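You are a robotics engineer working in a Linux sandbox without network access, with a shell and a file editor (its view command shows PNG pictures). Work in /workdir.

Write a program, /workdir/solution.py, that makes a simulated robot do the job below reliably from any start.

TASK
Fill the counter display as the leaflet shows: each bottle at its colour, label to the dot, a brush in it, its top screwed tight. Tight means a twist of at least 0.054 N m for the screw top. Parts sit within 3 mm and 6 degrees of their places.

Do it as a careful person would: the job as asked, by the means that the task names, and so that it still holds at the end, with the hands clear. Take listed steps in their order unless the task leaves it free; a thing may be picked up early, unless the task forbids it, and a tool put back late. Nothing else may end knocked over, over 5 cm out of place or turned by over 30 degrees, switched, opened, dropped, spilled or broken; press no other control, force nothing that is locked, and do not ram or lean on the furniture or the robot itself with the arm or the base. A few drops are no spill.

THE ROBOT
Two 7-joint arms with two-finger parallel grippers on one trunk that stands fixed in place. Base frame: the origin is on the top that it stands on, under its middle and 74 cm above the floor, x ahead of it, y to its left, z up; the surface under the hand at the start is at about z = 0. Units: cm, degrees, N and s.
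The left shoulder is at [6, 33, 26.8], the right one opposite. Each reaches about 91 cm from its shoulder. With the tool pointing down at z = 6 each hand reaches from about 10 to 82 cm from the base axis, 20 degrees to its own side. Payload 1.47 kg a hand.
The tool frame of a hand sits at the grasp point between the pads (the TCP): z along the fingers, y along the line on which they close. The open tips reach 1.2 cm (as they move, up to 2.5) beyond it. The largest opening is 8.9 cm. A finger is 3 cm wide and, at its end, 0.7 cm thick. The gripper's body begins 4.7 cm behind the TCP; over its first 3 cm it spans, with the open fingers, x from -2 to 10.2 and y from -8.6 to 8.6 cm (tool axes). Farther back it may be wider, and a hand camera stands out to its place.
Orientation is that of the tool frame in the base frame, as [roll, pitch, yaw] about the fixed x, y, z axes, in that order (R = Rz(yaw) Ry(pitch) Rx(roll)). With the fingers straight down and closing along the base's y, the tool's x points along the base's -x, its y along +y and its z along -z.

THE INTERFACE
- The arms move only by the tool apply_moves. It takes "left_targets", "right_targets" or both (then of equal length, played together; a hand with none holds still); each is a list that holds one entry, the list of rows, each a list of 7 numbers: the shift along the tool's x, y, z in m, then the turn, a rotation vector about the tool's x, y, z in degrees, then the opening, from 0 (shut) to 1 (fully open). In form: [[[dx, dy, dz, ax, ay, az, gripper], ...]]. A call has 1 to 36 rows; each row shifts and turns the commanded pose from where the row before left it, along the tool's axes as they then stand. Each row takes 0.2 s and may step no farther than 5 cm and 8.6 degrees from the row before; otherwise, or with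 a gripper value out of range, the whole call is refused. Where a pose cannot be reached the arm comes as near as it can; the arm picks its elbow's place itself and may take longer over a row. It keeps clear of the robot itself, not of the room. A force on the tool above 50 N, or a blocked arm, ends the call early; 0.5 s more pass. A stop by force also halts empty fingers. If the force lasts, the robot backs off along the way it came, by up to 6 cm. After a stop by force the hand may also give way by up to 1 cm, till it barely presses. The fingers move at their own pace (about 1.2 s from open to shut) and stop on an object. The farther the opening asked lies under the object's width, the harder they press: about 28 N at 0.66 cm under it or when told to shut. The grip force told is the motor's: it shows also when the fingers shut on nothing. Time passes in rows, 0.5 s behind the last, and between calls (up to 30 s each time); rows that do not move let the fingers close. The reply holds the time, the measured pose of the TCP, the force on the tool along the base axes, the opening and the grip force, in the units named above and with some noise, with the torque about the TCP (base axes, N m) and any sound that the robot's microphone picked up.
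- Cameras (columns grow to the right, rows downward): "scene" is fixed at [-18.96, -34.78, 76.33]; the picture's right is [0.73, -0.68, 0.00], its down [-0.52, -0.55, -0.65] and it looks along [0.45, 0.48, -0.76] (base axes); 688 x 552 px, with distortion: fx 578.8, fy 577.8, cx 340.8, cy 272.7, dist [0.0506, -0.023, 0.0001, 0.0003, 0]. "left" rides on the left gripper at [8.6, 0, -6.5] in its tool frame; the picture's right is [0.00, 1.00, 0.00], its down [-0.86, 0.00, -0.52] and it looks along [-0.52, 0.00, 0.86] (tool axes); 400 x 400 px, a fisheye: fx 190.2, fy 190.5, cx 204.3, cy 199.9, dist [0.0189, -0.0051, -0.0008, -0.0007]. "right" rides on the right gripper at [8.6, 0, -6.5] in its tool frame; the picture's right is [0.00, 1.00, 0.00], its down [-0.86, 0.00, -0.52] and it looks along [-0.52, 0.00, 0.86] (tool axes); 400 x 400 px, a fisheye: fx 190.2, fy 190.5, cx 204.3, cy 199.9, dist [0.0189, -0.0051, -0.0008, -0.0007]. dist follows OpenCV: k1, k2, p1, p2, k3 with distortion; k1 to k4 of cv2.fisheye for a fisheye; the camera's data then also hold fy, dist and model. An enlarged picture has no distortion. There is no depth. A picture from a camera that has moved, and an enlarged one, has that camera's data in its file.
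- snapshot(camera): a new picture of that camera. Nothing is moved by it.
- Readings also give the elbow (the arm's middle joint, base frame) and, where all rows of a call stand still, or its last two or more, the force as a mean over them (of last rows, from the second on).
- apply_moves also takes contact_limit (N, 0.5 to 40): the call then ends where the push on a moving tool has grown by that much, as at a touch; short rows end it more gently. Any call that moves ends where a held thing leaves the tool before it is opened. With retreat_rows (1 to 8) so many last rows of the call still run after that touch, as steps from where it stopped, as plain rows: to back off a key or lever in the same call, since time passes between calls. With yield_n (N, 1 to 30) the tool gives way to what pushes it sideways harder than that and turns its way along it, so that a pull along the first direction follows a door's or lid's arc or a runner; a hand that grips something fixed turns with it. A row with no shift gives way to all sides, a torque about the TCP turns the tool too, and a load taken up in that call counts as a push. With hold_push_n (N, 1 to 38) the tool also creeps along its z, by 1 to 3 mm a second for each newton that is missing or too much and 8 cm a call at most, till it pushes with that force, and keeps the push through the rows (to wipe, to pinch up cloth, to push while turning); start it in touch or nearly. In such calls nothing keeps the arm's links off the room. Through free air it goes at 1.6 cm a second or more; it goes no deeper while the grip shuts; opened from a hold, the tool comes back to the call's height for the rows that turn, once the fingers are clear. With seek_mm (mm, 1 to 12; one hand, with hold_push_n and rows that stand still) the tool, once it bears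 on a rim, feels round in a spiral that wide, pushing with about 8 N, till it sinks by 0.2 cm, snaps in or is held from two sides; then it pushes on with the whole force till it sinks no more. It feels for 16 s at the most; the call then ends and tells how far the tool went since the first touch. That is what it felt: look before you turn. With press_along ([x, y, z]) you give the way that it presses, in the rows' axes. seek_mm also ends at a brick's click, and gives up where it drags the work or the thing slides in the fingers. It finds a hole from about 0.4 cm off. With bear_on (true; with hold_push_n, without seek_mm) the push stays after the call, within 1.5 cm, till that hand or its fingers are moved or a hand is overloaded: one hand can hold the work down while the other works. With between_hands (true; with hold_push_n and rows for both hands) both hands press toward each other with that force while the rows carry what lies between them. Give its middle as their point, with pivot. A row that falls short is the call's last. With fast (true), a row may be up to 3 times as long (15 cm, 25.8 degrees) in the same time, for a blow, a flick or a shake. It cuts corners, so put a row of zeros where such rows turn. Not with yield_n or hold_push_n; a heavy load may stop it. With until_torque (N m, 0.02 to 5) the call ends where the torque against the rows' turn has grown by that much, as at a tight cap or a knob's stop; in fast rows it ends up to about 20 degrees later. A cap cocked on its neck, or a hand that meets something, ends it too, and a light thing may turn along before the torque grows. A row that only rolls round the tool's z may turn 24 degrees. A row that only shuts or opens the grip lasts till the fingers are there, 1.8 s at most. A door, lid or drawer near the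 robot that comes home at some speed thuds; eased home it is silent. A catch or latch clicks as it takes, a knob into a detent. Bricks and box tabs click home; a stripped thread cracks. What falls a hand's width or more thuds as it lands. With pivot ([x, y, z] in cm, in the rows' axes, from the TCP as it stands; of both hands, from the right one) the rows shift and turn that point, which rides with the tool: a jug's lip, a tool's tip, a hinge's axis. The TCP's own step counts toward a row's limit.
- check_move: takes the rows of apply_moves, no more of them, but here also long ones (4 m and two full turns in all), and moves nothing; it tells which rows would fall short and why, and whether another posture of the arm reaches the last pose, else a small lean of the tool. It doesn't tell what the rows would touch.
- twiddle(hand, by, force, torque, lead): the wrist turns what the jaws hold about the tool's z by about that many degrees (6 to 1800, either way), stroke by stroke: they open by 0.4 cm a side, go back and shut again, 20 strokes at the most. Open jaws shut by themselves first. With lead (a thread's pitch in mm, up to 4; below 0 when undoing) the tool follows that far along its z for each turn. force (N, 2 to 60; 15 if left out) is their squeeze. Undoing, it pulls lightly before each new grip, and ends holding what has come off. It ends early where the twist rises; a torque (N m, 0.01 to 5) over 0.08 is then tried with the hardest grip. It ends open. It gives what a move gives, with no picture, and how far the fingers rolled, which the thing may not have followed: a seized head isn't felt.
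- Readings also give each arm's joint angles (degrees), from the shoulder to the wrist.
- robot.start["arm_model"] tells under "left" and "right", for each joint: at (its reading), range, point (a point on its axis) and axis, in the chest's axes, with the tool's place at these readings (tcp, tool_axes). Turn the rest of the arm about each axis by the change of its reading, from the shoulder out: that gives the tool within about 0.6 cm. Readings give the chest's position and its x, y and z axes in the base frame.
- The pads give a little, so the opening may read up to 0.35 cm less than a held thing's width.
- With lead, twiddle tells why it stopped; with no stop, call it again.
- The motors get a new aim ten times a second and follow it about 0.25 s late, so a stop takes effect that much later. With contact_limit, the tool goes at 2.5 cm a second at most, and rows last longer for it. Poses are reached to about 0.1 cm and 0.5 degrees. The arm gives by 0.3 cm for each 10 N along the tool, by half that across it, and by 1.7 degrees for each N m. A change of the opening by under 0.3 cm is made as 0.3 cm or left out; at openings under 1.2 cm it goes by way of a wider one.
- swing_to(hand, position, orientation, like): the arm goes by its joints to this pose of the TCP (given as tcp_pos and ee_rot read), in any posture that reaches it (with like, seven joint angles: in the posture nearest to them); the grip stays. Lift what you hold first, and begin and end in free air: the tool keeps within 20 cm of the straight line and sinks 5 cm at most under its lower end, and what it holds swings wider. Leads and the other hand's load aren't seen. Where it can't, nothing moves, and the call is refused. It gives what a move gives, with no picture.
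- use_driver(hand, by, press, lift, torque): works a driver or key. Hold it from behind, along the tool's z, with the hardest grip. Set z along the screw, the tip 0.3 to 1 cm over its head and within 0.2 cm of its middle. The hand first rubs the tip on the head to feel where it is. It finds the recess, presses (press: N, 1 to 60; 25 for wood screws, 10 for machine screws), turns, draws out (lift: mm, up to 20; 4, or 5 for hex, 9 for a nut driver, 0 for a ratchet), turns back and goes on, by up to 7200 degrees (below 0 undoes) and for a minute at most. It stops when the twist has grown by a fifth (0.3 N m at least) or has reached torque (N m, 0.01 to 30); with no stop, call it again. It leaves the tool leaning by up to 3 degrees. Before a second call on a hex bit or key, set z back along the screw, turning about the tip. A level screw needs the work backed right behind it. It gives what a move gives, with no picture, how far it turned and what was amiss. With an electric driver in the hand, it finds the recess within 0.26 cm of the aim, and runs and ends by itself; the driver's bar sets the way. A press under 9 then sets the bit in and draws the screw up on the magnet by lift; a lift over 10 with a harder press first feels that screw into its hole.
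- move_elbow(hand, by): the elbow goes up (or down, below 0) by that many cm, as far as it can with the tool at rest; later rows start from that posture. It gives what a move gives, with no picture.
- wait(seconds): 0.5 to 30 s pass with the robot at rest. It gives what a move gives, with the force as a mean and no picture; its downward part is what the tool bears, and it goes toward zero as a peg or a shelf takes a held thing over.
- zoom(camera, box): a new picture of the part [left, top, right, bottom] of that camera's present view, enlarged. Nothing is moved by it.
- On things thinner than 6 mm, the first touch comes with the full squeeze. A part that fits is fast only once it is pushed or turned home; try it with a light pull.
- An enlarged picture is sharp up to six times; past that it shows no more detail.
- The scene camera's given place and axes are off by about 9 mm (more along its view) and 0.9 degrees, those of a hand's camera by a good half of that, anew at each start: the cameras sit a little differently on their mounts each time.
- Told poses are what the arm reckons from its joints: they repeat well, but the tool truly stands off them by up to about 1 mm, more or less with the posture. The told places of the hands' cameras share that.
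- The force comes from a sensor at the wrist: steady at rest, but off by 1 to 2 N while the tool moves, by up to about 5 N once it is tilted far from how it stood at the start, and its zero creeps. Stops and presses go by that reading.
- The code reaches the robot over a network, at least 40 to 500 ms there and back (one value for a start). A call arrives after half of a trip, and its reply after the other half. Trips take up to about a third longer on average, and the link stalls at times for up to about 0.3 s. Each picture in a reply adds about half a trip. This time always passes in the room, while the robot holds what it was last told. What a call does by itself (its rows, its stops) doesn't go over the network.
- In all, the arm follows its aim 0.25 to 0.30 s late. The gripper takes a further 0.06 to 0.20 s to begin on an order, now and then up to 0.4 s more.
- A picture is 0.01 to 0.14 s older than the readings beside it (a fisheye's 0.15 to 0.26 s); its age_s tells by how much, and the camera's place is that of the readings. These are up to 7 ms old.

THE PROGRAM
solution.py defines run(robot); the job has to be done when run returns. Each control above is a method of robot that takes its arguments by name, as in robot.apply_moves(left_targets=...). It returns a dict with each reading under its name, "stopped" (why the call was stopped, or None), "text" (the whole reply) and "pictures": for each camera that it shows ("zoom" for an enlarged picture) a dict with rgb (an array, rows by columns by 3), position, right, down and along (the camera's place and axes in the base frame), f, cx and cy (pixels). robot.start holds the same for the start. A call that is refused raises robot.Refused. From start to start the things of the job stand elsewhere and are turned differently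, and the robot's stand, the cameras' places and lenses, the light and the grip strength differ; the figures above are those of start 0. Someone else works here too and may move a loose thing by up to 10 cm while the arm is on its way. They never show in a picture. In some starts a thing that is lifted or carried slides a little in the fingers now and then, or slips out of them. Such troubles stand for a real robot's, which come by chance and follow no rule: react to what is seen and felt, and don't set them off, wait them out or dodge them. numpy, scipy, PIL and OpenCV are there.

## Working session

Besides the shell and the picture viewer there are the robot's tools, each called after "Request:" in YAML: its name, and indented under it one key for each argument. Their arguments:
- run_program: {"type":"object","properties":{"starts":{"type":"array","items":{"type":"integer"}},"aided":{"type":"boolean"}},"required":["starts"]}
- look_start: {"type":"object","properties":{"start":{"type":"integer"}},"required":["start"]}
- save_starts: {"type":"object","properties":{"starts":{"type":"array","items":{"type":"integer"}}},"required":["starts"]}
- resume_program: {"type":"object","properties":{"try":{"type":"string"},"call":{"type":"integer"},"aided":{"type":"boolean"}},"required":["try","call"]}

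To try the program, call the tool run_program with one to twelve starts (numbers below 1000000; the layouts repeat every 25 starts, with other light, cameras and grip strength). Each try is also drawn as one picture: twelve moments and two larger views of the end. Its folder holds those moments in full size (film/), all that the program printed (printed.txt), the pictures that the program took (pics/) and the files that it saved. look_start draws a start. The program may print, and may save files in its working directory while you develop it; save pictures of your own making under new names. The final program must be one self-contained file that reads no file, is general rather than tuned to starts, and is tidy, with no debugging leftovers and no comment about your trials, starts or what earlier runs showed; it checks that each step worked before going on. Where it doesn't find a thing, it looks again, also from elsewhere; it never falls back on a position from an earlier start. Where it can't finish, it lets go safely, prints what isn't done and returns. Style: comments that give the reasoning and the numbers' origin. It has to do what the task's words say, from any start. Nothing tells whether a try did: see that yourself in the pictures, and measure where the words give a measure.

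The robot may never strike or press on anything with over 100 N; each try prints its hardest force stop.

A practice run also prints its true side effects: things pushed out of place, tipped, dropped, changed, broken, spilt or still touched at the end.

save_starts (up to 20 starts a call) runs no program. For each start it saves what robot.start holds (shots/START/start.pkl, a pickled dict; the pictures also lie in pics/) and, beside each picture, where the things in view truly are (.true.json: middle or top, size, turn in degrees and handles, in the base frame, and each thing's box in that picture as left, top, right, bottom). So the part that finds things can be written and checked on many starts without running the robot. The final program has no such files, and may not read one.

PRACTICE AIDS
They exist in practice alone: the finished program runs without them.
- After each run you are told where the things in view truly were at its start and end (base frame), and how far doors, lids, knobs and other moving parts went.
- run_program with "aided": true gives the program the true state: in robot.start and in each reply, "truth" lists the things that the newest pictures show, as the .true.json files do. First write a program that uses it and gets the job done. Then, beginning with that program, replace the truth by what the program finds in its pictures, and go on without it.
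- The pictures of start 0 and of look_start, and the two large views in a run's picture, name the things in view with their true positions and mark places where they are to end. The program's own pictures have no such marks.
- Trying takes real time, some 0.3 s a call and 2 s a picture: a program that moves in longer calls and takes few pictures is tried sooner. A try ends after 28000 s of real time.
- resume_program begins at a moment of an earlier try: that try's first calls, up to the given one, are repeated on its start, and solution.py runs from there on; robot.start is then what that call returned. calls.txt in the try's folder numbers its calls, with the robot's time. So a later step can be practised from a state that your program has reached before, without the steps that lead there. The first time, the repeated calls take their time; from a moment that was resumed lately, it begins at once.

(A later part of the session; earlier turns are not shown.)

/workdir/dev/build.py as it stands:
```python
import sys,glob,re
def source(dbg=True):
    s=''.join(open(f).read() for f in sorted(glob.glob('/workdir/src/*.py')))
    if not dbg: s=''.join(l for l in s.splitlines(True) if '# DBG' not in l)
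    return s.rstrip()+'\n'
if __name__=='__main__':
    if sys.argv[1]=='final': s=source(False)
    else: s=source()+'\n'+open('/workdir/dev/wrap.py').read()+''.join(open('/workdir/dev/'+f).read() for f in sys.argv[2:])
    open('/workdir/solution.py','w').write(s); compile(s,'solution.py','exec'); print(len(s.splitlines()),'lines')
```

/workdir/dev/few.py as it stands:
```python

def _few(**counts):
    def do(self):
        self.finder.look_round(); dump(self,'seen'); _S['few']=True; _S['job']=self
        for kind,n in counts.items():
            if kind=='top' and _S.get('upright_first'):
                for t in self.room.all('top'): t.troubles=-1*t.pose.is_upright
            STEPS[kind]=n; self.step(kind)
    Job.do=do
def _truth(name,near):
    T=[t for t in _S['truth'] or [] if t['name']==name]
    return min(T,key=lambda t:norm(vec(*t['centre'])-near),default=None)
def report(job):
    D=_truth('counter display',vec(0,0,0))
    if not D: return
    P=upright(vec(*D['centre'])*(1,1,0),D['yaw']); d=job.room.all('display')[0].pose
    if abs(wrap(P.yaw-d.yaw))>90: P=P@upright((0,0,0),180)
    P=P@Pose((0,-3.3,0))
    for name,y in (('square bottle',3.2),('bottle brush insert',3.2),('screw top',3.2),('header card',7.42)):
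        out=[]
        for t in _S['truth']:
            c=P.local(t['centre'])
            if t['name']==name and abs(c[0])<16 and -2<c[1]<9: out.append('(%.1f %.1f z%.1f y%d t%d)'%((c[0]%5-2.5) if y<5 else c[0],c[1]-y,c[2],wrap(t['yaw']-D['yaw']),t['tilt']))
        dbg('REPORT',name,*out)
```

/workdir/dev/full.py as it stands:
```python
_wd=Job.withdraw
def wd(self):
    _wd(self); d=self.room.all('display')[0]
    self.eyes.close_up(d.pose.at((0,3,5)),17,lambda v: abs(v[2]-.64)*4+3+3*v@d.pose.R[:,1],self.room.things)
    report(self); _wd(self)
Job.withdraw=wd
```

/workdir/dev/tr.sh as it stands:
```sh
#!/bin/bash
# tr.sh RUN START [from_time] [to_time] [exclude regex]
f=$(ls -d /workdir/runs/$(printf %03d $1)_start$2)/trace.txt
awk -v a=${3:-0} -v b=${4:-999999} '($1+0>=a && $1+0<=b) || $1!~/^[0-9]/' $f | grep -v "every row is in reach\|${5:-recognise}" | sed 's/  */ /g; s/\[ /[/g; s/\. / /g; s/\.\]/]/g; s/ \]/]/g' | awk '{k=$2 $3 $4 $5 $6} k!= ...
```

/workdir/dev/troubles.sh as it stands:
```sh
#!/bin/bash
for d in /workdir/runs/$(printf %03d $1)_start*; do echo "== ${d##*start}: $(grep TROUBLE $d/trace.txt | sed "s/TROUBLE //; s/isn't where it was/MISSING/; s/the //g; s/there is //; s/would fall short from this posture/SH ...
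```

```bash
cd /workdir/dev && python3 build.py dev few.py full.py; nproc; free -g | head -2
```

```text
2650 lines
2
               total        used        free      shared  buff/cache   available
Mem:               3           0           3           0           0           3
```

Request:
run_program:
  starts: [112,113,114,115,116,117,118,119,120,121,122,123]
  aided: true

```text
start 112: the program ran to its end; ended at 1751 s after 994 calls; force stops 0; side effects: none; picture: runs/029_start112/film.png
truly, at the start (base frame, cm): counter display middle [23.5, -20.0, 1.1], turned -90.0 degrees; square bottle middle [7.1, 17.1, 2.5], turned -156.0 degrees; bottle brush insert middle [21.2, -41.9, 3.4], turned -97.0 degrees; square bottle middle [24.9, -59.2, 2.5], turned 70.0 degrees; bottle brush insert middle [20.7, -45.4, 3.4], turned -97.0 degrees; square bottle middle [26.8, 12.1, 2.5], turned 7.0 degrees; bottle brush insert middle [20.3, -48.9, 3.4], turned -97.0 degrees; square bottle middle [10.4, 2.6, 2.5], turned 124.0 degrees; bottle brush insert middle [25.1, -42.4, 3.4], turned -97.0 degrees; square bottle middle [28.6, 19.6, 2.5], turned 153.0 degrees; bottle brush insert middle [24.7, -45.9, 3.4], turned -97.0 degrees; square bottle middle [17.2, -57.9, 2.5], turned -37.0 degrees; bottle brush insert middle [24.3, -49.4, 3.4], turned -97.0 degrees; header card middle [31.9, -47.7, 6.1], turned -91.0 degrees; screw top middle [11.5, -9.1, 1.0], turned 104.0 degrees; screw top middle [18.1, 0.5, 1.0], turned 141.0 degrees
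truly, at the end (base frame, cm): counter display middle [23.5, -20.0, 1.1], turned -90.0 degrees; square bottle middle [23.5, -7.5, 3.7], turned -89.0 degrees; square bottle middle [23.5, -12.5, 3.7], turned -89.0 degrees; square bottle middle [23.5, -17.5, 3.7], turned -89.0 degrees; square bottle middle [23.5, -22.5, 3.7], turned -89.0 degrees; square bottle middle [23.5, -27.5, 3.7], turned -89.0 degrees; square bottle middle [23.5, -32.5, 3.7], turned -89.0 degrees; header card middle [27.7, -20.1, 6.3], turned -90.0 degrees; screw top middle [23.5, -17.5, 6.7], turned 105.0 degrees; screw top middle [23.5, -12.5, 6.7], turned -163.0 degrees; screw top middle [23.5, -22.5, 6.7], turned -125.0 degrees; screw top middle [23.5, -32.5, 6.7], turned -85.0 degrees; screw top middle [23.5, -7.5, 6.7], turned 95.0 degrees; screw top middle [23.5, -27.5, 6.7], turned -84.0 degrees
The display is filled.

start 113: the program ran to its end; ended at 785 s after 591 calls; force stops 0; side effects: none; picture: runs/029_start113/film.png
truly, at the start (base frame, cm): counter display middle [23.2, -0.6, 1.1], turned -85.0 degrees; square bottle middle [12.9, 40.9, 2.5], turned 80.0 degrees; bottle brush insert middle [22.5, -21.0, 3.4], turned -99.0 degrees; square bottle middle [9.7, -12.7, 2.5], turned 169.0 degrees; bottle brush insert middle [22.0, -24.5, 3.4], turned -99.0 degrees; square bottle middle [14.5, 27.6, 2.5], turned -159.0 degrees; bottle brush insert middle [21.4, -27.9, 3.4], turned -99.0 degrees; square bottle middle [21.1, 33.4, 2.5], turned -99.0 degrees; bottle brush insert middle [26.5, -21.6, 3.4], turned -99.0 degrees; square bottle middle [15.7, 34.8, 2.5], turned 4.0 degrees; bottle brush insert middle [25.9, -25.1, 3.4], turned -99.0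 degrees; square bottle middle [25.1, -36.4, 2.5], turned -23.0 degrees; bottle brush insert middle [25.4, -28.6, 3.4], turned -99.0 degrees; header card middle [35.6, -29.7, 6.1], turned -88.0 degrees; screw top middle [12.5, 10.0, 1.0], turned 140.0 degrees; screw top middle [12.5, 21.7, 1.7], turned -62.0 degrees
truly, at the end (base frame, cm): counter display middle [23.2, -0.6, 1.1], turned -85.0 degrees; square bottle middle [12.9, 40.9, 2.5], turned 80.0 degrees; bottle brush insert middle [22.5, -21.0, 3.4], turned -99.0 degrees; square bottle middle [22.6, 6.9, 3.7], turned -85.0 degrees; bottle brush insert middle [22.0, -24.5, 3.4], turned -99.0 degrees; square bottle middle [22.9, 1.9, 3.7], turned -85.0 degrees; bottle brush insert middle [21.4, -27.9, 3.4], turned -99.0 degrees; square bottle middle [23.4, -3.2, 3.7], turned -85.0 degrees; bottle brush insert middle [26.5, -21.6, 3.4], turned -99.0 degrees; square bottle middle [23.9, -8.1, 3.7], turned -85.0 degrees; bottle brush insert middle [25.9, -25.1, 3.4], turned -99.0 degrees; square bottle middle [24.3, -13.1, 3.7], turned -85.0 degrees; bottle brush insert middle [25.4, -28.6, 3.4], turned -99.0 degrees; header card middle [35.6, -29.7, 6.1], turned -88.0 degrees; screw top middle [12.5, 10.0, 1.0], turned 140.0 degrees; screw top middle [12.5, 21.7, 1.7], turned -62.0 degrees
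Not done: 1 x bottle, 6 x brush, 6 x top, 1 x card, as a bottle can't be found or brought to its place.

start 114: the program ran to its end; ended at 1830 s after 1164 calls; force stops 0; side effects: none; picture: runs/029_start114/film.png
truly, at the start (base frame, cm): counter display middle [22.1, 13.4, 1.1], turned 9.0 degrees; bottle brush insert middle [22.6, 1.3, 3.4], turned -98.0 degrees; square bottle middle [12.3, -8.2, 2.5], turned -147.0 degrees; bottle brush insert middle [22.1, -2.1, 3.4], turned -98.0 degrees; square bottle middle [25.3, 55.0, 2.5], turned -147.0 degrees; bottle brush insert middle [21.6, -5.6, 3.4], turned -98.0 degrees; bottle brush insert middle [26.5, 0.8, 3.4], turned -98.0 degrees; square bottle middle [33.6, 60.5, 2.5], turned 178.0 degrees; bottle brush insert middle [26.0, -2.7, 3.4], turned -98.0 degrees; square bottle middle [25.1, -15.5, 2.5], turned -5.0 degrees; bottle brush insert middle [25.5, -6.2, 3.4], turned -98.0 degrees; header card middle [34.9, -9.4, 6.1], turned -104.0 degrees; screw top middle [31.9, 28.6, 1.0], turned 99.0 degrees; screw top middle [21.3, 41.3, 1.0], turned 96.0 degrees; screw top middle [25.6, 32.4, 1.0], turned -173.0 degrees; screw top middle [15.7, 44.1, 1.0], turned 177.0 degrees
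truly, at the end (base frame, cm): counter display middle [22.1, 13.4, 1.1], turned 9.0 degrees; square bottle middle [9.7, 11.4, 3.7], turned 10.0 degrees; square bottle middle [14.7, 12.2, 3.7], turned 10.0 degrees; square bottle middle [19.6, 13.0, 3.7], turned 10.0 degrees; square bottle middle [24.6, 13.8, 3.7], turned 10.0 degrees; square bottle middle [29.5, 14.6, 3.7], turned 10.0 degrees; square bottle middle [34.4, 15.4, 3.7], turned 10.0 degrees; header card middle [21.4, 17.5, 6.3], turned 9.0 degrees; screw top middle [9.7, 11.4, 6.7], turned 148.0 degrees; screw top middle [19.6, 13.0, 6.7], turned -17.0 degrees; screw top middle [14.7, 12.2, 6.7], turned 56.0 degrees; screw top middle [29.5, 14.6, 6.7], turned -73.0 degrees; screw top middle [24.6, 13.8, 6.7], turned 83.0 degrees; screw top middle [34.4, 15.4, 6.7], turned 91.0 degrees
The display is filled.

start 115: the program ran to its end; ended at 2158 s after 1278 calls; force stops 0; side effects: none; picture: runs/029_start115/film.png
truly, at the start (base frame, cm): counter display middle [21.5, -21.1, 1.1], turned -90.0 degrees; square bottle middle [9.5, 18.5, 2.5], turned -177.0 degrees; square bottle middle [15.8, -48.8, 2.5], turned 5.0 degrees; square bottle middle [45.3, 8.0, 2.5], turned -140.0 degrees; square bottle middle [21.7, 16.8, 2.5], turned -85.0 degrees; square bottle middle [36.1, 11.0, 2.5], turned -144.0 degrees; square bottle middle [20.6, -57.5, 2.5], turned -69.0 degrees; header card middle [36.1, -46.5, 6.1], turned -84.0 degrees; screw top middle [6.5, -6.1, 1.0], turned 16.0 degrees; screw top middle [17.3, 0.0, 1.7], turned -120.0 degrees; screw top middle [24.1, 3.3, 1.7], turned -88.0 degrees; screw top middle [15.3, 5.3, 1.0], turned -140.0 degrees; screw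 top middle [37.3, -14.0, 1.0], turned -50.0 degrees; screw top middle [32.4, 5.9, 1.0], turned -16.0 degrees; bottling leaflet middle [52.6, -23.6, 13.3], turned -95.0 degrees; brush block middle [25.0, -47.1, 2.5], turned -84.0 degrees
truly, at the end (base frame, cm): counter display middle [21.5, -21.1, 1.1], turned -90.0 degrees; square bottle middle [21.6, -8.6, 3.7], turned -89.0 degrees; square bottle middle [21.6, -13.6, 3.7], turned -89.0 degrees; square bottle middle [21.6, -18.6, 3.7], turned -89.0 degrees; square bottle middle [21.5, -23.6, 3.7], turned -90.0 degrees; square bottle middle [21.5, -28.6, 3.7], turned -89.0 degrees; square bottle middle [21.5, -33.6, 3.7], turned -90.0 degrees; bottle brush insert middle [21.6, -33.6, 4.5], turned -23.0 degrees; header card middle [36.1, -46.5, 6.1], turned -84.0 degrees; screw top middle [6.5, -6.1, 1.0], turned 16.0 degrees; screw top middle [21.6, -13.6, 6.7], turned -113.0 degrees; screw top middle [21.6, -18.6, 6.7], turned -116.0 degrees; screw top middle [21.5, -23.6, 6.7], turned -71.0 degrees; screw top middle [21.6, -8.6, 6.7], turned 110.0 degrees; screw top middle [21.5, -28.6, 6.7], turned -85.0 degrees
Not done: 1 x top, 1 x card, as a top can't be found or brought to its place.

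start 116: the program ran to its end; ended at 2279 s after 1323 calls; force stops 0; side effects: none; picture: runs/029_start116/film.png
truly, at the start (base frame, cm): counter display middle [17.3, -18.7, 1.1], turned 7.0 degrees; square bottle middle [17.1, 29.4, 2.5], turned 2.0 degrees; bottle brush insert middle [20.4, -37.6, 3.4], turned -78.0 degrees; square bottle middle [26.9, -55.0, 2.5], turned -89.0 degrees; bottle brush insert middle [21.2, -41.0, 3.4], turned -78.0 degrees; square bottle middle [30.9, 11.2, 2.5], turned 35.0 degrees; bottle brush insert middle [21.9, -44.4, 3.4], turned -78.0 degrees; square bottle middle [17.8, 17.8, 2.5], turned 104.0 degrees; bottle brush insert middle [24.4, -36.7, 3.4], turned -78.0 degrees; square bottle middle [28.8, 26.0, 2.5], turned -124.0 degrees; bottle brush insert middle [25.1, -40.2, 3.4], turned -78.0 degrees; square bottle middle [20.1, -58.2, 2.5], turned -123.0 degrees; bottle brush insert middle [25.8, -43.6, 3.4], turned -78.0 degrees; header card middle [36.5, -38.5, 6.1], turned -58.0 degrees; screw top middle [17.0, -0.8, 1.0], turned 16.0 degrees; screw top middle [9.1, 1.5, 1.0], turned -179.0 degrees
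truly, at the end (base frame, cm): counter display middle [17.3, -18.7, 1.1], turned 7.0 degrees; square bottle middle [4.9, -20.3, 3.7], turned 7.0 degrees; bottle brush insert middle [29.8, -17.1, 4.5], turned -84.0 degrees; square bottle middle [9.9, -19.6, 3.7], turned 8.0 degrees; bottle brush insert middle [9.8, -19.7, 4.5], turned 5.0 degrees; square bottle middle [14.9, -19.0, 3.7], turned 8.0 degrees; bottle brush insert middle [19.8, -18.3, 4.5], turned 4.0 degrees; square bottle middle [19.8, -18.3, 3.7], turned 8.0 degrees; bottle brush insert middle [4.9, -20.2, 4.5], turned 126.0 degrees; square bottle middle [24.8, -17.7, 3.7], turned 8.0 degrees; bottle brush insert middle [14.9, -19.0, 4.5], turned 5.0 degrees; square bottle middle [29.7, -17.1, 3.7], turned 8.0 degrees; bottle brush insert middle [24.7, -17.7, 4.5], turned -1.0 degrees; header card middle [36.5, -38.5, 6.1], turned -58.0 degrees; screw top middle [14.9, -19.0, 6.7], turned -67.0 degrees; screw top middle [29.7, -17.1, 6.7], turned 79.0 degrees
Not done: 1 x top, 1 x card, as a top can't be found or brought to its place.

start 117: the program ran to its end; ended at 1743 s after 1149 calls; force stops 0; side effects: none; picture: runs/029_start117/film.png
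truly, at the start (base frame, cm): counter display middle [25.8, 10.9, 1.1], turned -1.0 degrees; square bottle middle [25.1, 42.1, 2.5], turned 56.0 degrees; bottle brush insert middle [16.3, -15.1, 3.4], turned -70.0 degrees; square bottle middle [4.7, -18.5, 2.5], turned -2.0 degrees; bottle brush insert middle [17.5, -18.4, 3.4], turned -70.0 degrees; square bottle middle [31.3, 28.0, 2.5], turned -105.0 degrees; bottle brush insert middle [18.7, -21.6, 3.4], turned -70.0 degrees; square bottle middle [18.6, 36.1, 2.5], turned -21.0 degrees; bottle brush insert middle [20.0, -13.7, 3.4], turned -70.0 degrees; square bottle middle [45.4, 37.9, 2.5], turned 16.0 degrees; bottle brush insert middle [21.2, -17.0, 3.4], turned -70.0 degrees; square bottle middle [42.3, -26.9, 2.5], turned 19.0 degrees; bottle brush insert middle [22.4, -20.3, 3.4], turned -70.0 degrees; header card middle [37.5, -11.1, 6.1], turned -101.0 degrees; screw top middle [4.9, 21.5, 1.0], turned 95.0 degrees; screw top middle [15.7, 20.5, 1.0], turned 77.0 degrees
truly, at the end (base frame, cm): counter display middle [25.8, 10.9, 1.1], turned -1.0 degrees; square bottle middle [13.3, 11.0, 3.7], turned 0.0 degrees; bottle brush insert middle [18.3, 11.0, 4.5], turned -36.0 degrees; square bottle middle [18.3, 11.0, 3.7], turned 0.0 degrees; bottle brush insert middle [28.4, 10.9, 4.5], turned -28.0 degrees; square bottle middle [23.3, 10.9, 3.7], turned 0.0 degrees; bottle brush insert middle [38.4, 10.8, 4.5], turned -61.0 degrees; square bottle middle [28.3, 10.9, 3.7], turned 0.0 degrees; bottle brush insert middle [13.3, 11.0, 4.5], turned 61.0 degrees; square bottle middle [33.4, 10.8, 3.7], turned 0.0 degrees; bottle brush insert middle [23.3, 11.0, 4.5], turned -31.0 degrees; square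 bottle middle [38.4, 10.8, 3.7], turned 0.0 degrees; bottle brush insert middle [33.4, 10.8, 4.5], turned -59.0 degrees; header card middle [25.9, 15.1, 6.3], turned -1.0 degrees; screw top middle [38.4, 10.8, 6.7], turned 80.0 degrees; screw top middle [33.4, 10.8, 6.7], turned -77.0 degrees
The display is filled.

start 118: the program ran to its end; ended at 828 s after 739 calls; force stops 0; side effects: none; picture: runs/029_start118/film.png
truly, at the start (base frame, cm): counter display middle [21.3, -1.6, 1.1], turned -89.0 degrees; square bottle middle [9.5, 23.9, 2.5], turned -108.0 degrees; bottle brush insert middle [16.0, -25.7, 3.4], turned -74.0 degrees; square bottle middle [22.2, -41.2, 2.5], turned 70.0 degrees; bottle brush insert middle [17.0, -29.1, 3.4], turned -74.0 degrees; square bottle middle [27.3, 35.4, 2.5], turned 111.0 degrees; bottle brush insert middle [17.9, -32.5, 3.4], turned -74.0 degrees; square bottle middle [6.1, 16.9, 2.5], turned 146.0 degrees; bottle brush insert middle [19.9, -24.6, 3.4], turned -74.0 degrees; square bottle middle [40.8, 21.3, 2.5], turned -41.0 degrees; bottle brush insert middle [20.8, -28.0, 3.4], turned -74.0 degrees; square bottle middle [42.2, -31.8, 2.5], turned -167.0 degrees; bottle brush insert middle [21.8, -31.4, 3.4], turned -74.0 degrees; header card middle [33.2, -25.2, 6.1], turned -95.0 degrees; screw top middle [5.1, 10.7, 1.0], turned -173.0 degrees; screw top middle [13.8, 27.3, 1.7], turned -88.0 degrees
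truly, at the end (base frame, cm): counter display middle [21.3, -1.6, 1.1], turned -89.0 degrees; square bottle middle [21.0, 10.9, 3.7], turned -89.0 degrees; bottle brush insert middle [16.0, -25.7, 3.4], turned -74.0 degrees; square bottle middle [21.1, 6.0, 3.7], turned -89.0 degrees; bottle brush insert middle [17.0, -29.1, 3.4], turned -74.0 degrees; square bottle middle [21.2, 1.0, 3.7], turned -89.0 degrees; bottle brush insert middle [17.9, -32.5, 3.4], turned -74.0 degrees; square bottle middle [21.3, -4.0, 3.7], turned -88.0 degrees; bottle brush insert middle [19.9, -24.6, 3.4], turned -74.0 degrees; square bottle middle [21.4, -9.1, 3.7], turned -89.0 degrees; bottle brush insert middle [20.8, -28.0, 3.4], turned -74.0 degrees; square bottle middle [42.2, -31.8, 2.5], turned -167.0 degrees; bottle brush insert middle [21.8, -31.4, 3.4], turned -74.0 degrees; header card middle [33.2, -25.2, 6.1], turned -95.0 degrees; screw top middle [5.1, 10.7, 1.0], turned -173.0 degrees; screw top middle [13.8, 27.3, 1.7], turned -88.0 degrees
Not done: 1 x bottle, 6 x brush, 6 x top, 1 x card, as a bottle can't be found or brought to its place.

start 119: the program ran to its end; ended at 1818 s after 1126 calls; force stops 0; side effects: none; picture: runs/029_start119/film.png
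truly, at the start (base frame, cm): counter display middle [26.3, 4.5, 1.1], turned 34.0 degrees; square bottle middle [27.6, 39.0, 2.5], turned -103.0 degrees; bottle brush insert middle [13.7, -15.3, 3.4], turned -66.0 degrees; square bottle middle [2.3, -23.8, 2.5], turned 177.0 degrees; bottle brush insert middle [15.1, -18.5, 3.4], turned -66.0 degrees; square bottle middle [42.3, 29.4, 2.5], turned 46.0 degrees; bottle brush insert middle [16.6, -21.7, 3.4], turned -66.0 degrees; square bottle middle [20.8, 31.0, 2.5], turned 128.0 degrees; bottle brush insert middle [17.3, -13.7, 3.4], turned -66.0 degrees; square bottle middle [22.2, 48.0, 2.5], turned 167.0 degrees; bottle brush insert middle [18.8, -16.9, 3.4], turned -66.0 degrees; square bottle middle [21.3, -32.1, 2.5], turned 73.0 degrees; bottle brush insert middle [20.2, -20.1, 3.4], turned -66.0 degrees; header card middle [33.4, -21.6, 6.1], turned -63.0 degrees; screw top middle [14.6, 21.3, 1.0], turned 77.0 degrees; screw top middle [3.5, 15.6, 1.0], turned 33.0 degrees
truly, at the end (base frame, cm): counter display middle [26.3, 4.5, 1.1], turned 34.0 degrees; square bottle middle [15.9, -2.5, 3.7], turned 35.0 degrees; bottle brush insert middle [20.1, 0.2, 4.5], turned -55.0 degrees; square bottle middle [20.1, 0.3, 3.7], turned 35.0 degrees; bottle brush insert middle [28.4, 5.9, 4.5], turned -55.0 degrees; square bottle middle [24.2, 3.1, 3.7], turned 35.0 degrees; bottle brush insert middle [36.6, 11.4, 4.5], turned -142.0 degrees; square bottle middle [28.4, 5.9, 3.7], turned 35.0 degrees; square bottle middle [32.5, 8.7, 3.7], turned 35.0 degrees; square bottle middle [36.7, 11.5, 3.7], turned 35.0 degrees; header card middle [24.0, 8.0, 6.3], turned 34.0 degrees; screw top middle [28.4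, 5.9, 6.7], turned -67.0 degrees; screw top middle [20.1, 0.3, 6.7], turned -68.0 degrees; screw top middle [15.9, -2.5, 6.7], turned -82.0 degrees; screw top middle [32.5, 8.7, 6.7], turned 112.0 degrees; screw top middle [24.2, 3.1, 6.7], turned -48.0 degrees
The display is filled.

start 120: the program ran to its end; ended at 2128 s after 1178 calls; force stops 0; side effects: none; picture: runs/029_start120/film.png
truly, at the start (base frame, cm): counter display middle [26.4, 4.0, 1.1], turned -179.0 degrees; square bottle middle [12.7, 49.6, 2.5], turned -68.0 degrees; bottle brush insert middle [18.9, -6.0, 3.4], turned -85.0 degrees; square bottle middle [0.5, -19.1, 2.5], turned -59.0 degrees; bottle brush insert middle [19.2, -9.5, 3.4], turned -85.0 degrees; square bottle middle [16.9, 32.3, 2.5], turned -97.0 degrees; bottle brush insert middle [19.5, -13.0, 3.4], turned -85.0 degrees; square bottle middle [12.3, 41.7, 2.5], turned -100.0 degrees; bottle brush insert middle [22.9, -5.7, 3.4], turned -85.0 degrees; square bottle middle [28.2, 49.0, 2.5], turned 95.0 degrees; bottle brush insert middle [23.2, -9.1, 3.4], turned -85.0 degrees; bottle brush insert middle [23.5, -12.6, 3.4], turned -85.0 degrees; header card middle [39.0, -12.2, 6.1], turned -85.0 degrees; screw top middle [8.9, 15.0, 1.0], turned -37.0 degrees; screw top middle [-0.4, 24.6, 1.0], turned 89.0 degrees; screw top middle [19.6, 21.6, 1.0], turned 80.0 degrees
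truly, at the end (base frame, cm): counter display middle [26.6, 3.6, 1.1], turned -177.0 degrees; square bottle middle [39.1, 4.2, 3.7], turned -177.0 degrees; square bottle middle [34.0, 3.9, 3.7], turned -177.0 degrees; square bottle middle [29.0, 3.7, 3.7], turned -176.0 degrees; square bottle middle [24.1, 3.5, 3.7], turned -177.0 degrees; square bottle middle [19.1, 3.3, 3.7], turned -177.0 degrees; square bottle middle [14.1, 3.0, 3.7], turned -178.0 degrees; header card middle [26.7, -0.6, 6.3], turned -178.0 degrees; screw top middle [39.1, 4.2, 6.7], turned 137.0 degrees; screw top middle [24.1, 3.5, 6.7], turned -83.0 degrees; screw top middle [29.0, 3.7, 6.7], turned -108.0 degrees; screw top middle [19.1, 3.3, 6.7], turned -82.0 degrees; screw top middle [34.0, 3.9, 6.7], turned -108.0 degrees; screw top middle [14.1, 3.0, 6.7], turned 122.0 degrees
The display is filled.

start 121: the program ran to its end; ended at 1892 s after 1197 calls; force stops 0; side effects: none; picture: runs/029_start121/film.png
truly, at the start (base frame, cm): counter display middle [23.5, 20.0, 1.1], turned -90.0 degrees; square bottle middle [13.8, 57.0, 2.5], turned -101.0 degrees; bottle brush insert middle [10.0, 0.8, 3.4], turned -99.0 degrees; square bottle middle [17.5, -16.8, 2.5], turned -148.0 degrees; bottle brush insert middle [9.4, -2.7, 3.4], turned -99.0 degrees; square bottle middle [19.1, 56.3, 2.5], turned -82.0 degrees; bottle brush insert middle [8.9, -6.2, 3.4], turned -99.0 degrees; square bottle middle [17.9, 50.1, 2.5], turned 24.0 degrees; bottle brush insert middle [13.9, 0.2, 3.4], turned -99.0 degrees; square bottle middle [33.9, 61.6, 2.5], turned -10.0 degrees; bottle brush insert middle [13.4, -3.3, 3.4], turned -99.0 degrees; square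 bottle middle [32.2, -13.0, 2.5], turned -68.0 degrees; bottle brush insert middle [12.9, -6.8, 3.4], turned -99.0 degrees; header card middle [41.4, 4.6, 6.1], turned -105.0 degrees; screw top middle [8.0, 23.3, 1.0], turned -79.0 degrees; screw top middle [3.3, 41.2, 1.0], turned -87.0 degrees
truly, at the end (base frame, cm): counter display middle [23.5, 20.0, 1.1], turned -90.0 degrees; square bottle middle [23.5, 32.5, 3.7], turned -89.0 degrees; bottle brush insert middle [23.5, 7.5, 4.5], turned -30.0 degrees; square bottle middle [23.5, 27.5, 3.7], turned -89.0 degrees; bottle brush insert middle [23.5, 27.5, 4.5], turned 179.0 degrees; square bottle middle [23.5, 22.5, 3.7], turned -89.0 degrees; bottle brush insert middle [23.5, 12.4, 4.5], turned 33.0 degrees; square bottle middle [23.5, 17.5, 3.7], turned -89.0 degrees; bottle brush insert middle [23.5, 32.5, 4.5], turned 59.0 degrees; square bottle middle [23.5, 12.5, 3.7], turned -89.0 degrees; bottle brush insert middle [23.5, 22.5, 4.5], turned -146.0 degrees; square bottle middle [23.5, 7.5, 3.7], turned -89.0 degrees; bottle brush insert middle [23.5, 17.5, 4.5], turned -122.0 degrees; header card middle [27.7, 20.0, 6.3], turned -90.0 degrees; screw top middle [23.5, 32.5, 6.7], turned 102.0 degrees; screw top middle [23.5, 12.5, 6.7], turned -88.0 degrees
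The display is filled.

start 122: the program ran to its end; ended at 2006 s after 1238 calls; force stops 0; side effects: none; picture: runs/029_start122/film.png
truly, at the start (base frame, cm): counter display middle [20.7, 15.8, 1.1], turned 167.0 degrees; square bottle middle [7.7, 61.3, 2.5], turned 8.0 degrees; bottle brush insert middle [20.6, 2.7, 3.4], turned -104.0 degrees; square bottle middle [13.2, -14.6, 2.5], turned -100.0 degrees; bottle brush insert middle [19.8, -0.7, 3.4], turned -104.0 degrees; square bottle middle [35.9, 49.5, 2.5], turned -141.0 degrees; bottle brush insert middle [18.9, -4.1, 3.4], turned -104.0 degrees; square bottle middle [21.3, 57.8, 2.5], turned -115.0 degrees; bottle brush insert middle [24.5, 1.7, 3.4], turned -104.0 degrees; square bottle middle [46.5, 54.8, 2.5], turned 102.0 degrees; bottle brush insert middle [23.7, -1.7, 3.4], turned -104.0 degrees; square bottle middle [20.7, -23.7, 2.5], turned 171.0 degrees; bottle brush insert middle [22.8, -5.1, 3.4], turned -104.0 degrees; header card middle [37.2, -5.0, 6.1], turned -100.0 degrees; screw top middle [16.9, 40.4, 1.0], turned 99.0 degrees; screw top middle [7.8, 46.7, 1.0], turned -52.0 degrees
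truly, at the end (base frame, cm): counter display middle [20.7, 15.8, 1.1], turned 167.0 degrees; square bottle middle [32.9, 13.0, 3.7], turned 168.0 degrees; bottle brush insert middle [32.9, 13.0, 4.5], turned -100.0 degrees; square bottle middle [28.0, 14.1, 3.7], turned 168.0 degrees; bottle brush insert middle [18.3, 16.4, 4.5], turned -132.0 degrees; square bottle middle [23.2, 15.3, 3.7], turned 168.0 degrees; bottle brush insert middle [13.4, 17.6, 4.5], turned 50.0 degrees; square bottle middle [18.3, 16.4, 3.7], turned 168.0 degrees; bottle brush insert middle [28.0, 14.1, 4.5], turned -102.0 degrees; square bottle middle [13.4, 17.5, 3.7], turned 168.0 degrees; bottle brush insert middle [23.2, 15.3, 4.5], turned -101.0 degrees; square bottle middle [8.5, 18.7, 3.7], turned 168.0 degrees; bottle brush insert middle [8.5, 18.6, 4.5], turned -131.0 degrees; header card middle [19.8, 11.7, 6.3], turned 167.0 degrees; screw top middle [18.3, 16.4, 6.7], turned -144.0 degrees; screw top middle [8.5, 18.7, 6.7], turned -156.0 degrees
The display is filled.

start 123: the program ran to its end; ended at 1713 s after 986 calls; force stops 0; side effects: none; picture: runs/029_start123/film.png
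truly, at the start (base frame, cm): counter display middle [23.1, -0.6, 1.1], turned 172.0 degrees; square bottle middle [18.4, 38.7, 2.5], turned 152.0 degrees; bottle brush insert middle [20.0, -19.2, 3.4], turned -119.0 degrees; square bottle middle [30.1, -37.7, 2.5], turned -170.0 degrees; bottle brush insert middle [18.2, -22.2, 3.4], turned -119.0 degrees; square bottle middle [33.8, 20.5, 2.5], turned -21.0 degrees; bottle brush insert middle [16.5, -25.3, 3.4], turned -119.0 degrees; square bottle middle [9.1, 19.9, 2.5], turned -71.0 degrees; bottle brush insert middle [23.4, -21.1, 3.4], turned -119.0 degrees; square bottle middle [35.1, 36.0, 2.5], turned -84.0 degrees; bottle brush insert middle [21.7, -24.2, 3.4], turned -119.0 degrees; square bottle middle [42.0, -37.8, 2.5], turned 132.0 degrees; bottle brush insert middle [20.0, -27.2, 3.4], turned -119.0 degrees; header card middle [37.7, -19.0, 6.1], turned -68.0 degrees; screw top middle [16.5, 11.7, 1.0], turned -175.0 degrees; screw top middle [25.0, 30.4, 1.7], turned -86.0 degrees
truly, at the end (base frame, cm): counter display middle [23.1, -0.6, 1.1], turned 172.0 degrees; square bottle middle [35.4, -2.3, 3.7], turned 173.0 degrees; square bottle middle [30.5, -1.6, 3.7], turned 173.0 degrees; bottle brush insert middle [25.5, -0.9, 4.5], turned -64.0 degrees; square bottle middle [25.5, -0.9, 3.7], turned 173.0 degrees; bottle brush insert middle [15.6, 0.5, 4.5], turned -66.0 degrees; square bottle middle [20.6, -0.2, 3.7], turned 173.0 degrees; square bottle middle [15.6, 0.5, 3.7], turned 173.0 degrees; bottle brush insert middle [20.6, -0.2, 4.5], turned -68.0 degrees; square bottle middle [10.7, 1.1, 3.7], turned 172.0 degrees; bottle brush insert middle [10.7, 1.1, 4.5], turned -126.0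 degrees; header card middle [37.7, -19.0, 6.1], turned -68.0 degrees; screw top middle [35.4, -2.3, 6.7], turned 87.0 degrees; screw top middle [15.6, 0.5, 6.7], turned -29.0 degrees; screw top middle [25.5, -0.9, 6.7], turned 87.0 degrees; screw top middle [10.7, 1.1, 7.2], turned 6.0 degrees
Not done: 1 x top, 1 x card, as a top can't be found or brought to its place.
```

```bash
cd /workdir; W=900 dev/troubles.sh 29
```

```text
== 112: 
== 113: 268 left arm SHORT;523 a bottle MISSING;641 left arm SHORT;649,654,662,667,676,687,695,708,712,736,749,766,
== 114: 332 a bottle MISSING;1615 no free way for left arm;1617,1617,
== 115: 483 a bottle MISSING;1381 a top MISSING;1751,1783,1816,1848,1880,1913,1945,1978,2010,2042,2074,2108,2140,
== 116: 856 a brush MISSING;1179 right arm SHORT;1206 no free way for right arm;1637 no free way for left arm;1680,1722 right arm SHORT;2086 right hand fell short by 0.6 cm;2097 right hand fell short by 0.8 cm;2108 no free way for right arm;2120 right arm SHORT;2132,2161 right hand fell short by 0.9 cm;2166 right hand fell short by 1.0 cm;2179 right hand fell short by 0.6 cm;2197 right arm SHORT;2208,2229 right hand fell short by 0.6 cm;2242,2260 right arm SHORT;
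== 117: 783 a top MISSING;810,867 no free way for left arm;1018,1018,1179,1179,1184,1188,1188,
== 118: 469 a bottle MISSING;488,585,606,626,644,662,681,702,720,739,760,778,798,816,
== 119: 337 a bottle MISSING;
== 120: 410 a bottle MISSING;460 left arm SHORT;741,751,1452 no free way for left arm;1864,1864,
== 121: 581 a brush MISSING;1424 no free way for left arm;1424,1714,
== 122: 1521 no free way for left arm;
== 123: 418 no free way for right arm;423,1131 a top MISSING;1418,1692 no hand can turn a top;1692,1692,1692,1692,1692,1692,1692,1692,1692,1692,1692,1692,
```

```bash
cd /workdir; W=220 dev/tr.sh 29 113 500 720 | head -70
```

```text
505 feel bottle 0.01
508 DONE bottle 4 (array([0.01, -0.04, 0.65]), -85.0, 0)
512 marks bottle [nan 0.06 nan nan]
515 marks bottle [nan nan 0.08 0.06]
518 marks bottle [2.19 0.08 0.06 nan]
518 plan home 2.3
518 TAKE bottle 5 [25.21 -36.46 1.85] right lean 15.0 [10 -41 -1 171 -15 59 132]
523 confirm bottle 0.0 [0.1 0.1 0] 0.0 0.97
523 TROUBLE a bottle isn't where it was
544 spots [1 0.78 0.77 0.7 0.65 0.58 0.46 0.43 0.41 0.41 0.36 0.33 0.26 0.19 0.18 0.16 0.16 0.16]
548 found bottle [17.94 -37.55 1.85] 1.0 (array([-0.04, 0.05, 0.65]), -31.0, 0)
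554 marks bottle [nan nan nan 0.07]
557 marks bottle [nan nan 0.07 0.06]
561 marks bottle [1.93 0.07 0.06 nan]
561 plan stand 2.3
561 TAKE bottle 5 [17.94 -37.55 1.85] right lean 38.0 [-7 -9 -20 151 0 75 5]
566 confirm bottle 0.42 [-0.26 0.26 0] 4.91 0.4
572 gripped bottle right 2.8 [0 0.02 -0.02]
572 PUT stand 2.3 [37 3 0] [62 37 -4 86 -16 91 -26]
587 set down bottle -0.0 [-0.6 -0.7 0.2]
590 plan home 2.3
590 TAKE bottle 5 [37 3 1.85] right lean 0.03 [49 10 0 125 -0 45 139]
600 confirm bottle 0.8 [0.01 0.02 0] 0.27 0.87
606 gripped bottle right 2.8 [0.02 0 -0.06]
607 PUT home 2.3 [24.29 -13.12 1.2] [47 -32 0 164 0 48 -48]
613 dots [4, 5] [0.02 -0.09 0] -0.02
620 feel bottle 0.0
624 DONE bottle 5 (array([-0.07, -0.01, 0.65]), -85.0, 0)
624 plan stand 2.3
624 TAKE bottle 0 [12.85 40.88 1.85] left lean 38.0 [-11 -21 2 162 -12 75 -13]
641 confirm bottle 0.46 [0.35 -0.25 0] 10.91 0.41
641 TEXT check_move ["left hand would fall short: row 5 (row 5: the arm would meet the robot's body; short by 1.8 cm and 0.0 degrees; no clear posture reaches the last pose from here)"]
641 TROUBLE the left arm would fall short from this posture
641 plan stand 2.3
641 TAKE bottle 0 [12.85 40.88 1.85] left lean 38.0 [-45 -25 37 163 0 73 155]
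649 confirm bottle 0.85 [0.02 -0.02 0] 0.06 0.99
649 TEXT check_move ["left hand would fall short: row 5 (row 5: the arm would meet the robot's body; short by 1.6 cm and 0.0 degrees; no clear posture reaches the last pose from here)"]
649 TROUBLE the left arm would fall short from this posture
649 plan stand 2.3
649 TAKE bottle 0 [12.86 40.86 1.85] left lean 58.0 [17 9 -22 147 -10 82 171]
654 confirm bottle 0.73 [-0 0.02 0] 0.12 0.9
654 TEXT check_move ["left hand would fall short: row 5 (row 5: the arm would meet the robot's body; short by 1.1 cm and 0.0 degrees; no clear posture reaches the last pose from here)"]
654 TROUBLE the left arm would fall short from this posture
654 plan home 3.8
654 TAKE bottle 0 [12.86 40.88 1.85] left lean 38.0 [-55 -30 49 163 6 74 -31]
662 confirm bottle 0.51 [1.1 -0.23 0] 2.37 0.41
662 TEXT check_move ["left hand would fall short: row 5 (row 5: the arm would meet the robot's body; short by 1.6 cm and 0.0 degrees; no clear posture reaches the last pose from here)"]
662 TROUBLE the left arm would fall short from this posture
662 plan home 3.8
662 TAKE bottle 0 [12.86 40.88 1.85] left lean 38.0 [38 -30 -50 161 -29 82 5]
667 confirm bottle 0.51 [1.1 -0.23 0] 3.18 0.41
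667 TEXT check_move ["left hand would fall short: row 5 (row 5: the arm would meet the robot's body; short by 1.8 cm and 0.0 degrees; no clear posture reaches the last pose from here)"]
667 TROUBLE the left arm would fall short from this posture
667 plan home 3.8
667 TAKE bottle 0 [12.86 40.88 1.85] left lean 58.0 [73 34 -74 147 10 82 147]
676 confirm bottle 0.77 [-0.01 -0 0] 0.21 0.89
676 TEXT check_move ["left hand would fall short: row 5 (row 5: the arm would meet the robot's body; short by 1.1 cm and 0.0 degrees; no clear posture reaches the last pose from here)"]
676 TROUBLE the left arm would fall short from this posture
676 plan home inf
676 TAKE bottle 0 [12.85 40.88 1.85] left lean 38.0 [-81 -72 79 159 38 91 113]
687 confirm bottle 0.86 [-0.03 -0.02 0] 0.1 0.99
687 TEXT check_move ["left hand would fall short: row 5, 6, 7 (row 5: the arm would meet the robot's body; short by 1.8 cm and 0.0 degrees; no clear posture reaches the last pose from here)"]
687 TROUBLE the left arm would fall short from this posture
687 plan home inf
687 TAKE bottle 0 [12.82 40.86 1.85] left lean 38.0 [-81 -72 79 159 38 92 -67]
695 confirm bottle 0.48 [0.29 -0.21 0] 10.46 0.41
695 TEXT check_move ["left hand would fall short: row 5, 6, 7 (row 5: the arm would meet the robot's body; short by 1.8 cm and 0.0 degrees; no clear posture reaches the last pose from here)"]
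695 TROUBLE the left arm would fall short from this posture
695 plan home inf
695 TAKE bottle 0 [12.82 40.86 1.85] left lean 38.0 [112 42 -116 162 18 76 137]
```

```bash
cd /workdir; W=200 dev/tr.sh 29 118 440 650 xxx | head -50; echo; W=200 dev/tr.sh 29 115 1340 1400 xxx | head -30;  W=200 dev/tr.sh 29 115 1730 1820 xxx | head -30
```

```text
444 DONE bottle 4 (array([0 , 0.08, 0.65]), -89.0, 0)
447 marks bottle [2.57 nan nan nan]
469 TROUBLE a bottle isn't where it was
472 recognise [42.26 -31.73 0] [0.91 0.67 0.42 0.41 0.35 0.5]
472 found bottle [42.25 -31.73 1.85] 1.0 (array([-0.05, -0.07, 0.65]), -167.0, 0)
476 marks bottle [2.06 nan nan nan]
476 plan home 2.3
476 TAKE bottle 1 [22.26 -41.19 1.85] left lean 15.0 [68 54 11 61 0 54 143]
488 confirm bottle -0.0 [0.2 0 0] 0.0 0.72
488 TROUBLE a bottle isn't where it was
493 recognise [22.26 -41.19 0] [0 0 0 0 0 0]
522 spots [0.97 0.81 0.77 0.7 0.65 0.6 0.53 0.48 0.35 0.35 0.34 0.3 0.25 0.25 0.21 0.19 0.18 0.18]
529 recognise [19.02 -49.46 0] [0.71 0.59 0.23 0.4 0.38 0.3]
535 recognise [19.02 -49.46 0] [0.81 0.54 0.3 0.27 0.32 0.32]
535 found bottle [19.15 -49.39 1.85] 1.0 (array([-0.05, -0.01, 0.65]), 62.0, 0)
535 plan home 2.3
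535 TAKE bottle 1 [19.15 -49.39 1.85] right lean 0.03 [-23 -55 -34 174 -32 60 0]
540 confirm bottle 0.83 [-0.02 -0.05 0] 0.28 0.89
546 gripped bottle right 2.81 [0.03 0.02 -0.01]
547 PUT home 2.3 [21.08 5.92 1.2] [69 -1 -0 137 -0 44 -112]
554 dots [0, 1, 2, 3] [0.09 0.06 0] 0.09
560 feel bottle 0.88
562 pressed -0.39 [-1 -1.3 3.1]
564 pressed -0.39 [-1.4 -2.5 5.6]
569 DONE bottle 5 (array([0.08, -0.01, 0.65]), -89.0, 0)
573 marks bottle [1.83 nan nan nan]
585 TROUBLE a bottle isn't where it was
588 recognise [42.25 -31.73 0] [0.91 0.66 0.46 0.41 0.35 0.5]
588 found bottle [42.26 -31.75 1.85] 1.0 (array([-0.06, -0.05, 0.65]), -167.0, 0)
592 marks bottle [1.85 nan nan nan]
606 TROUBLE a bottle isn't where it was
609 recognise [42.26 -31.75 0] [0.91 0.56 0.41 0.42 0.36 0.49]
609 found bottle [42.26 -31.75 1.85] 1.0 (array([-0.06, -0.05, 0.65]), -167.0, 0)
613 marks bottle [1.9 nan nan nan]
626 TROUBLE a bottle isn't where it was
629 recognise [42.26 -31.75 0] [0.9 0.63 0.42 0.42 0.36 0.5]
629 found bottle [42.25 -31.73 1.85] 1.0 (array([-0.05, -0.07, 0.65]), -167.0, 0)
633 marks bottle [1.81 nan nan nan]
644 TROUBLE a bottle isn't where it was
647 recognise [42.25 -31.73 0] [0.9 0.52 0.49 0.41 0.36 0.5]
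647 found bottle [42.25 -31.71 1.85] 1.0 (array([-0.05, -0.09, 0.65]), -167.0, 0)

1342 TEXT apply_moves ['head pan, tilt: [-21.4, 63.7]', 'stopped in row 20 (right hand): the torque grew by the amount asked; the commanded pose is now the measured one']
1348 screw tight 717.5 [0 0.06 0.06 0.08 0.09]
1356 DONE top 3 (array([0.07, 5.01, -0.5]), -113.0, 0)
1358 TEXT swing_to ['head pan, tilt: [-21.4, 63.7]']
1359 marks top [nan -0.01]
1381 TROUBLE a top isn't where it was
1389 TEXT apply_moves ['head pan, tilt: [-21.4, 63.7]']
1389 recognise [6.52 -6.2 0] [0.35 0.35 0.45 0.43 0.48 0.93]
1389 found top [6.55 -6.17 0.95] 0.0 (array([-0.05, 0.07, 0.05]), 16.0, 90)
1392 TEXT swing_to ['head pan, tilt: [-21.4, 63.7]']
1393 TEXT apply_moves ['head pan, tilt: [-21.4, 63.7]']
1393 marks top [1.74 nan]
1393 plan home 2.3
1393 TAKE top 3 [15.3 5.25 0.95] right lean 58.0 [53 27 15 105 8 77 24]
1396 TEXT apply_moves ['head pan, tilt: [-21.4, 63.7]']
1400 TEXT swing_to ['head pan, tilt: [-21.4, 63.7]']
1732 TEXT swing_to ['head pan, tilt: [-21.4, 63.7]']
1733 TEXT apply_moves ['head pan, tilt: [-21.4, 63.7]']
1751 TROUBLE a top isn't where it was
1757 TEXT apply_moves ['head pan, tilt: [-21.4, 63.7]']
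1757 recognise [6.55 -6.17 0] [0.34 0.36 0.29 0.44 0.5 0.94]
1757 found top [6.56 -6.15 0.95] 0.0 (array([-0.06, 0.05, 0.05]), 16.0, 90)
1760 TEXT swing_to ['head pan, tilt: [-21.4, 63.7]']
1761 TEXT apply_moves ['head pan, tilt: [-21.4, 63.7]']
1761 marks top [nan 0.04]
1767 TEXT apply_moves ['head pan, tilt: [-21.4, 63.7]']
1783 TROUBLE a top isn't where it was
1789 TEXT apply_moves ['head pan, tilt: [-21.4, 63.7]']
1789 recognise [6.56 -6.15 0] [0.36 0.37 0.28 0.44 0.5 0.94]
1789 found top [6.56 -6.17 0.95] 0.0 (array([-0.06, 0.07, 0.05]), 16.0, 90)
1792 TEXT swing_to ['head pan, tilt: [-21.4, 63.7]']
1793 TEXT apply_moves ['head pan, tilt: [-21.4, 63.7]']
1793 marks top [nan 0]
1800 TEXT apply_moves ['head pan, tilt: [-21.4, 63.7]']
1816 TROUBLE a top isn't where it was
```

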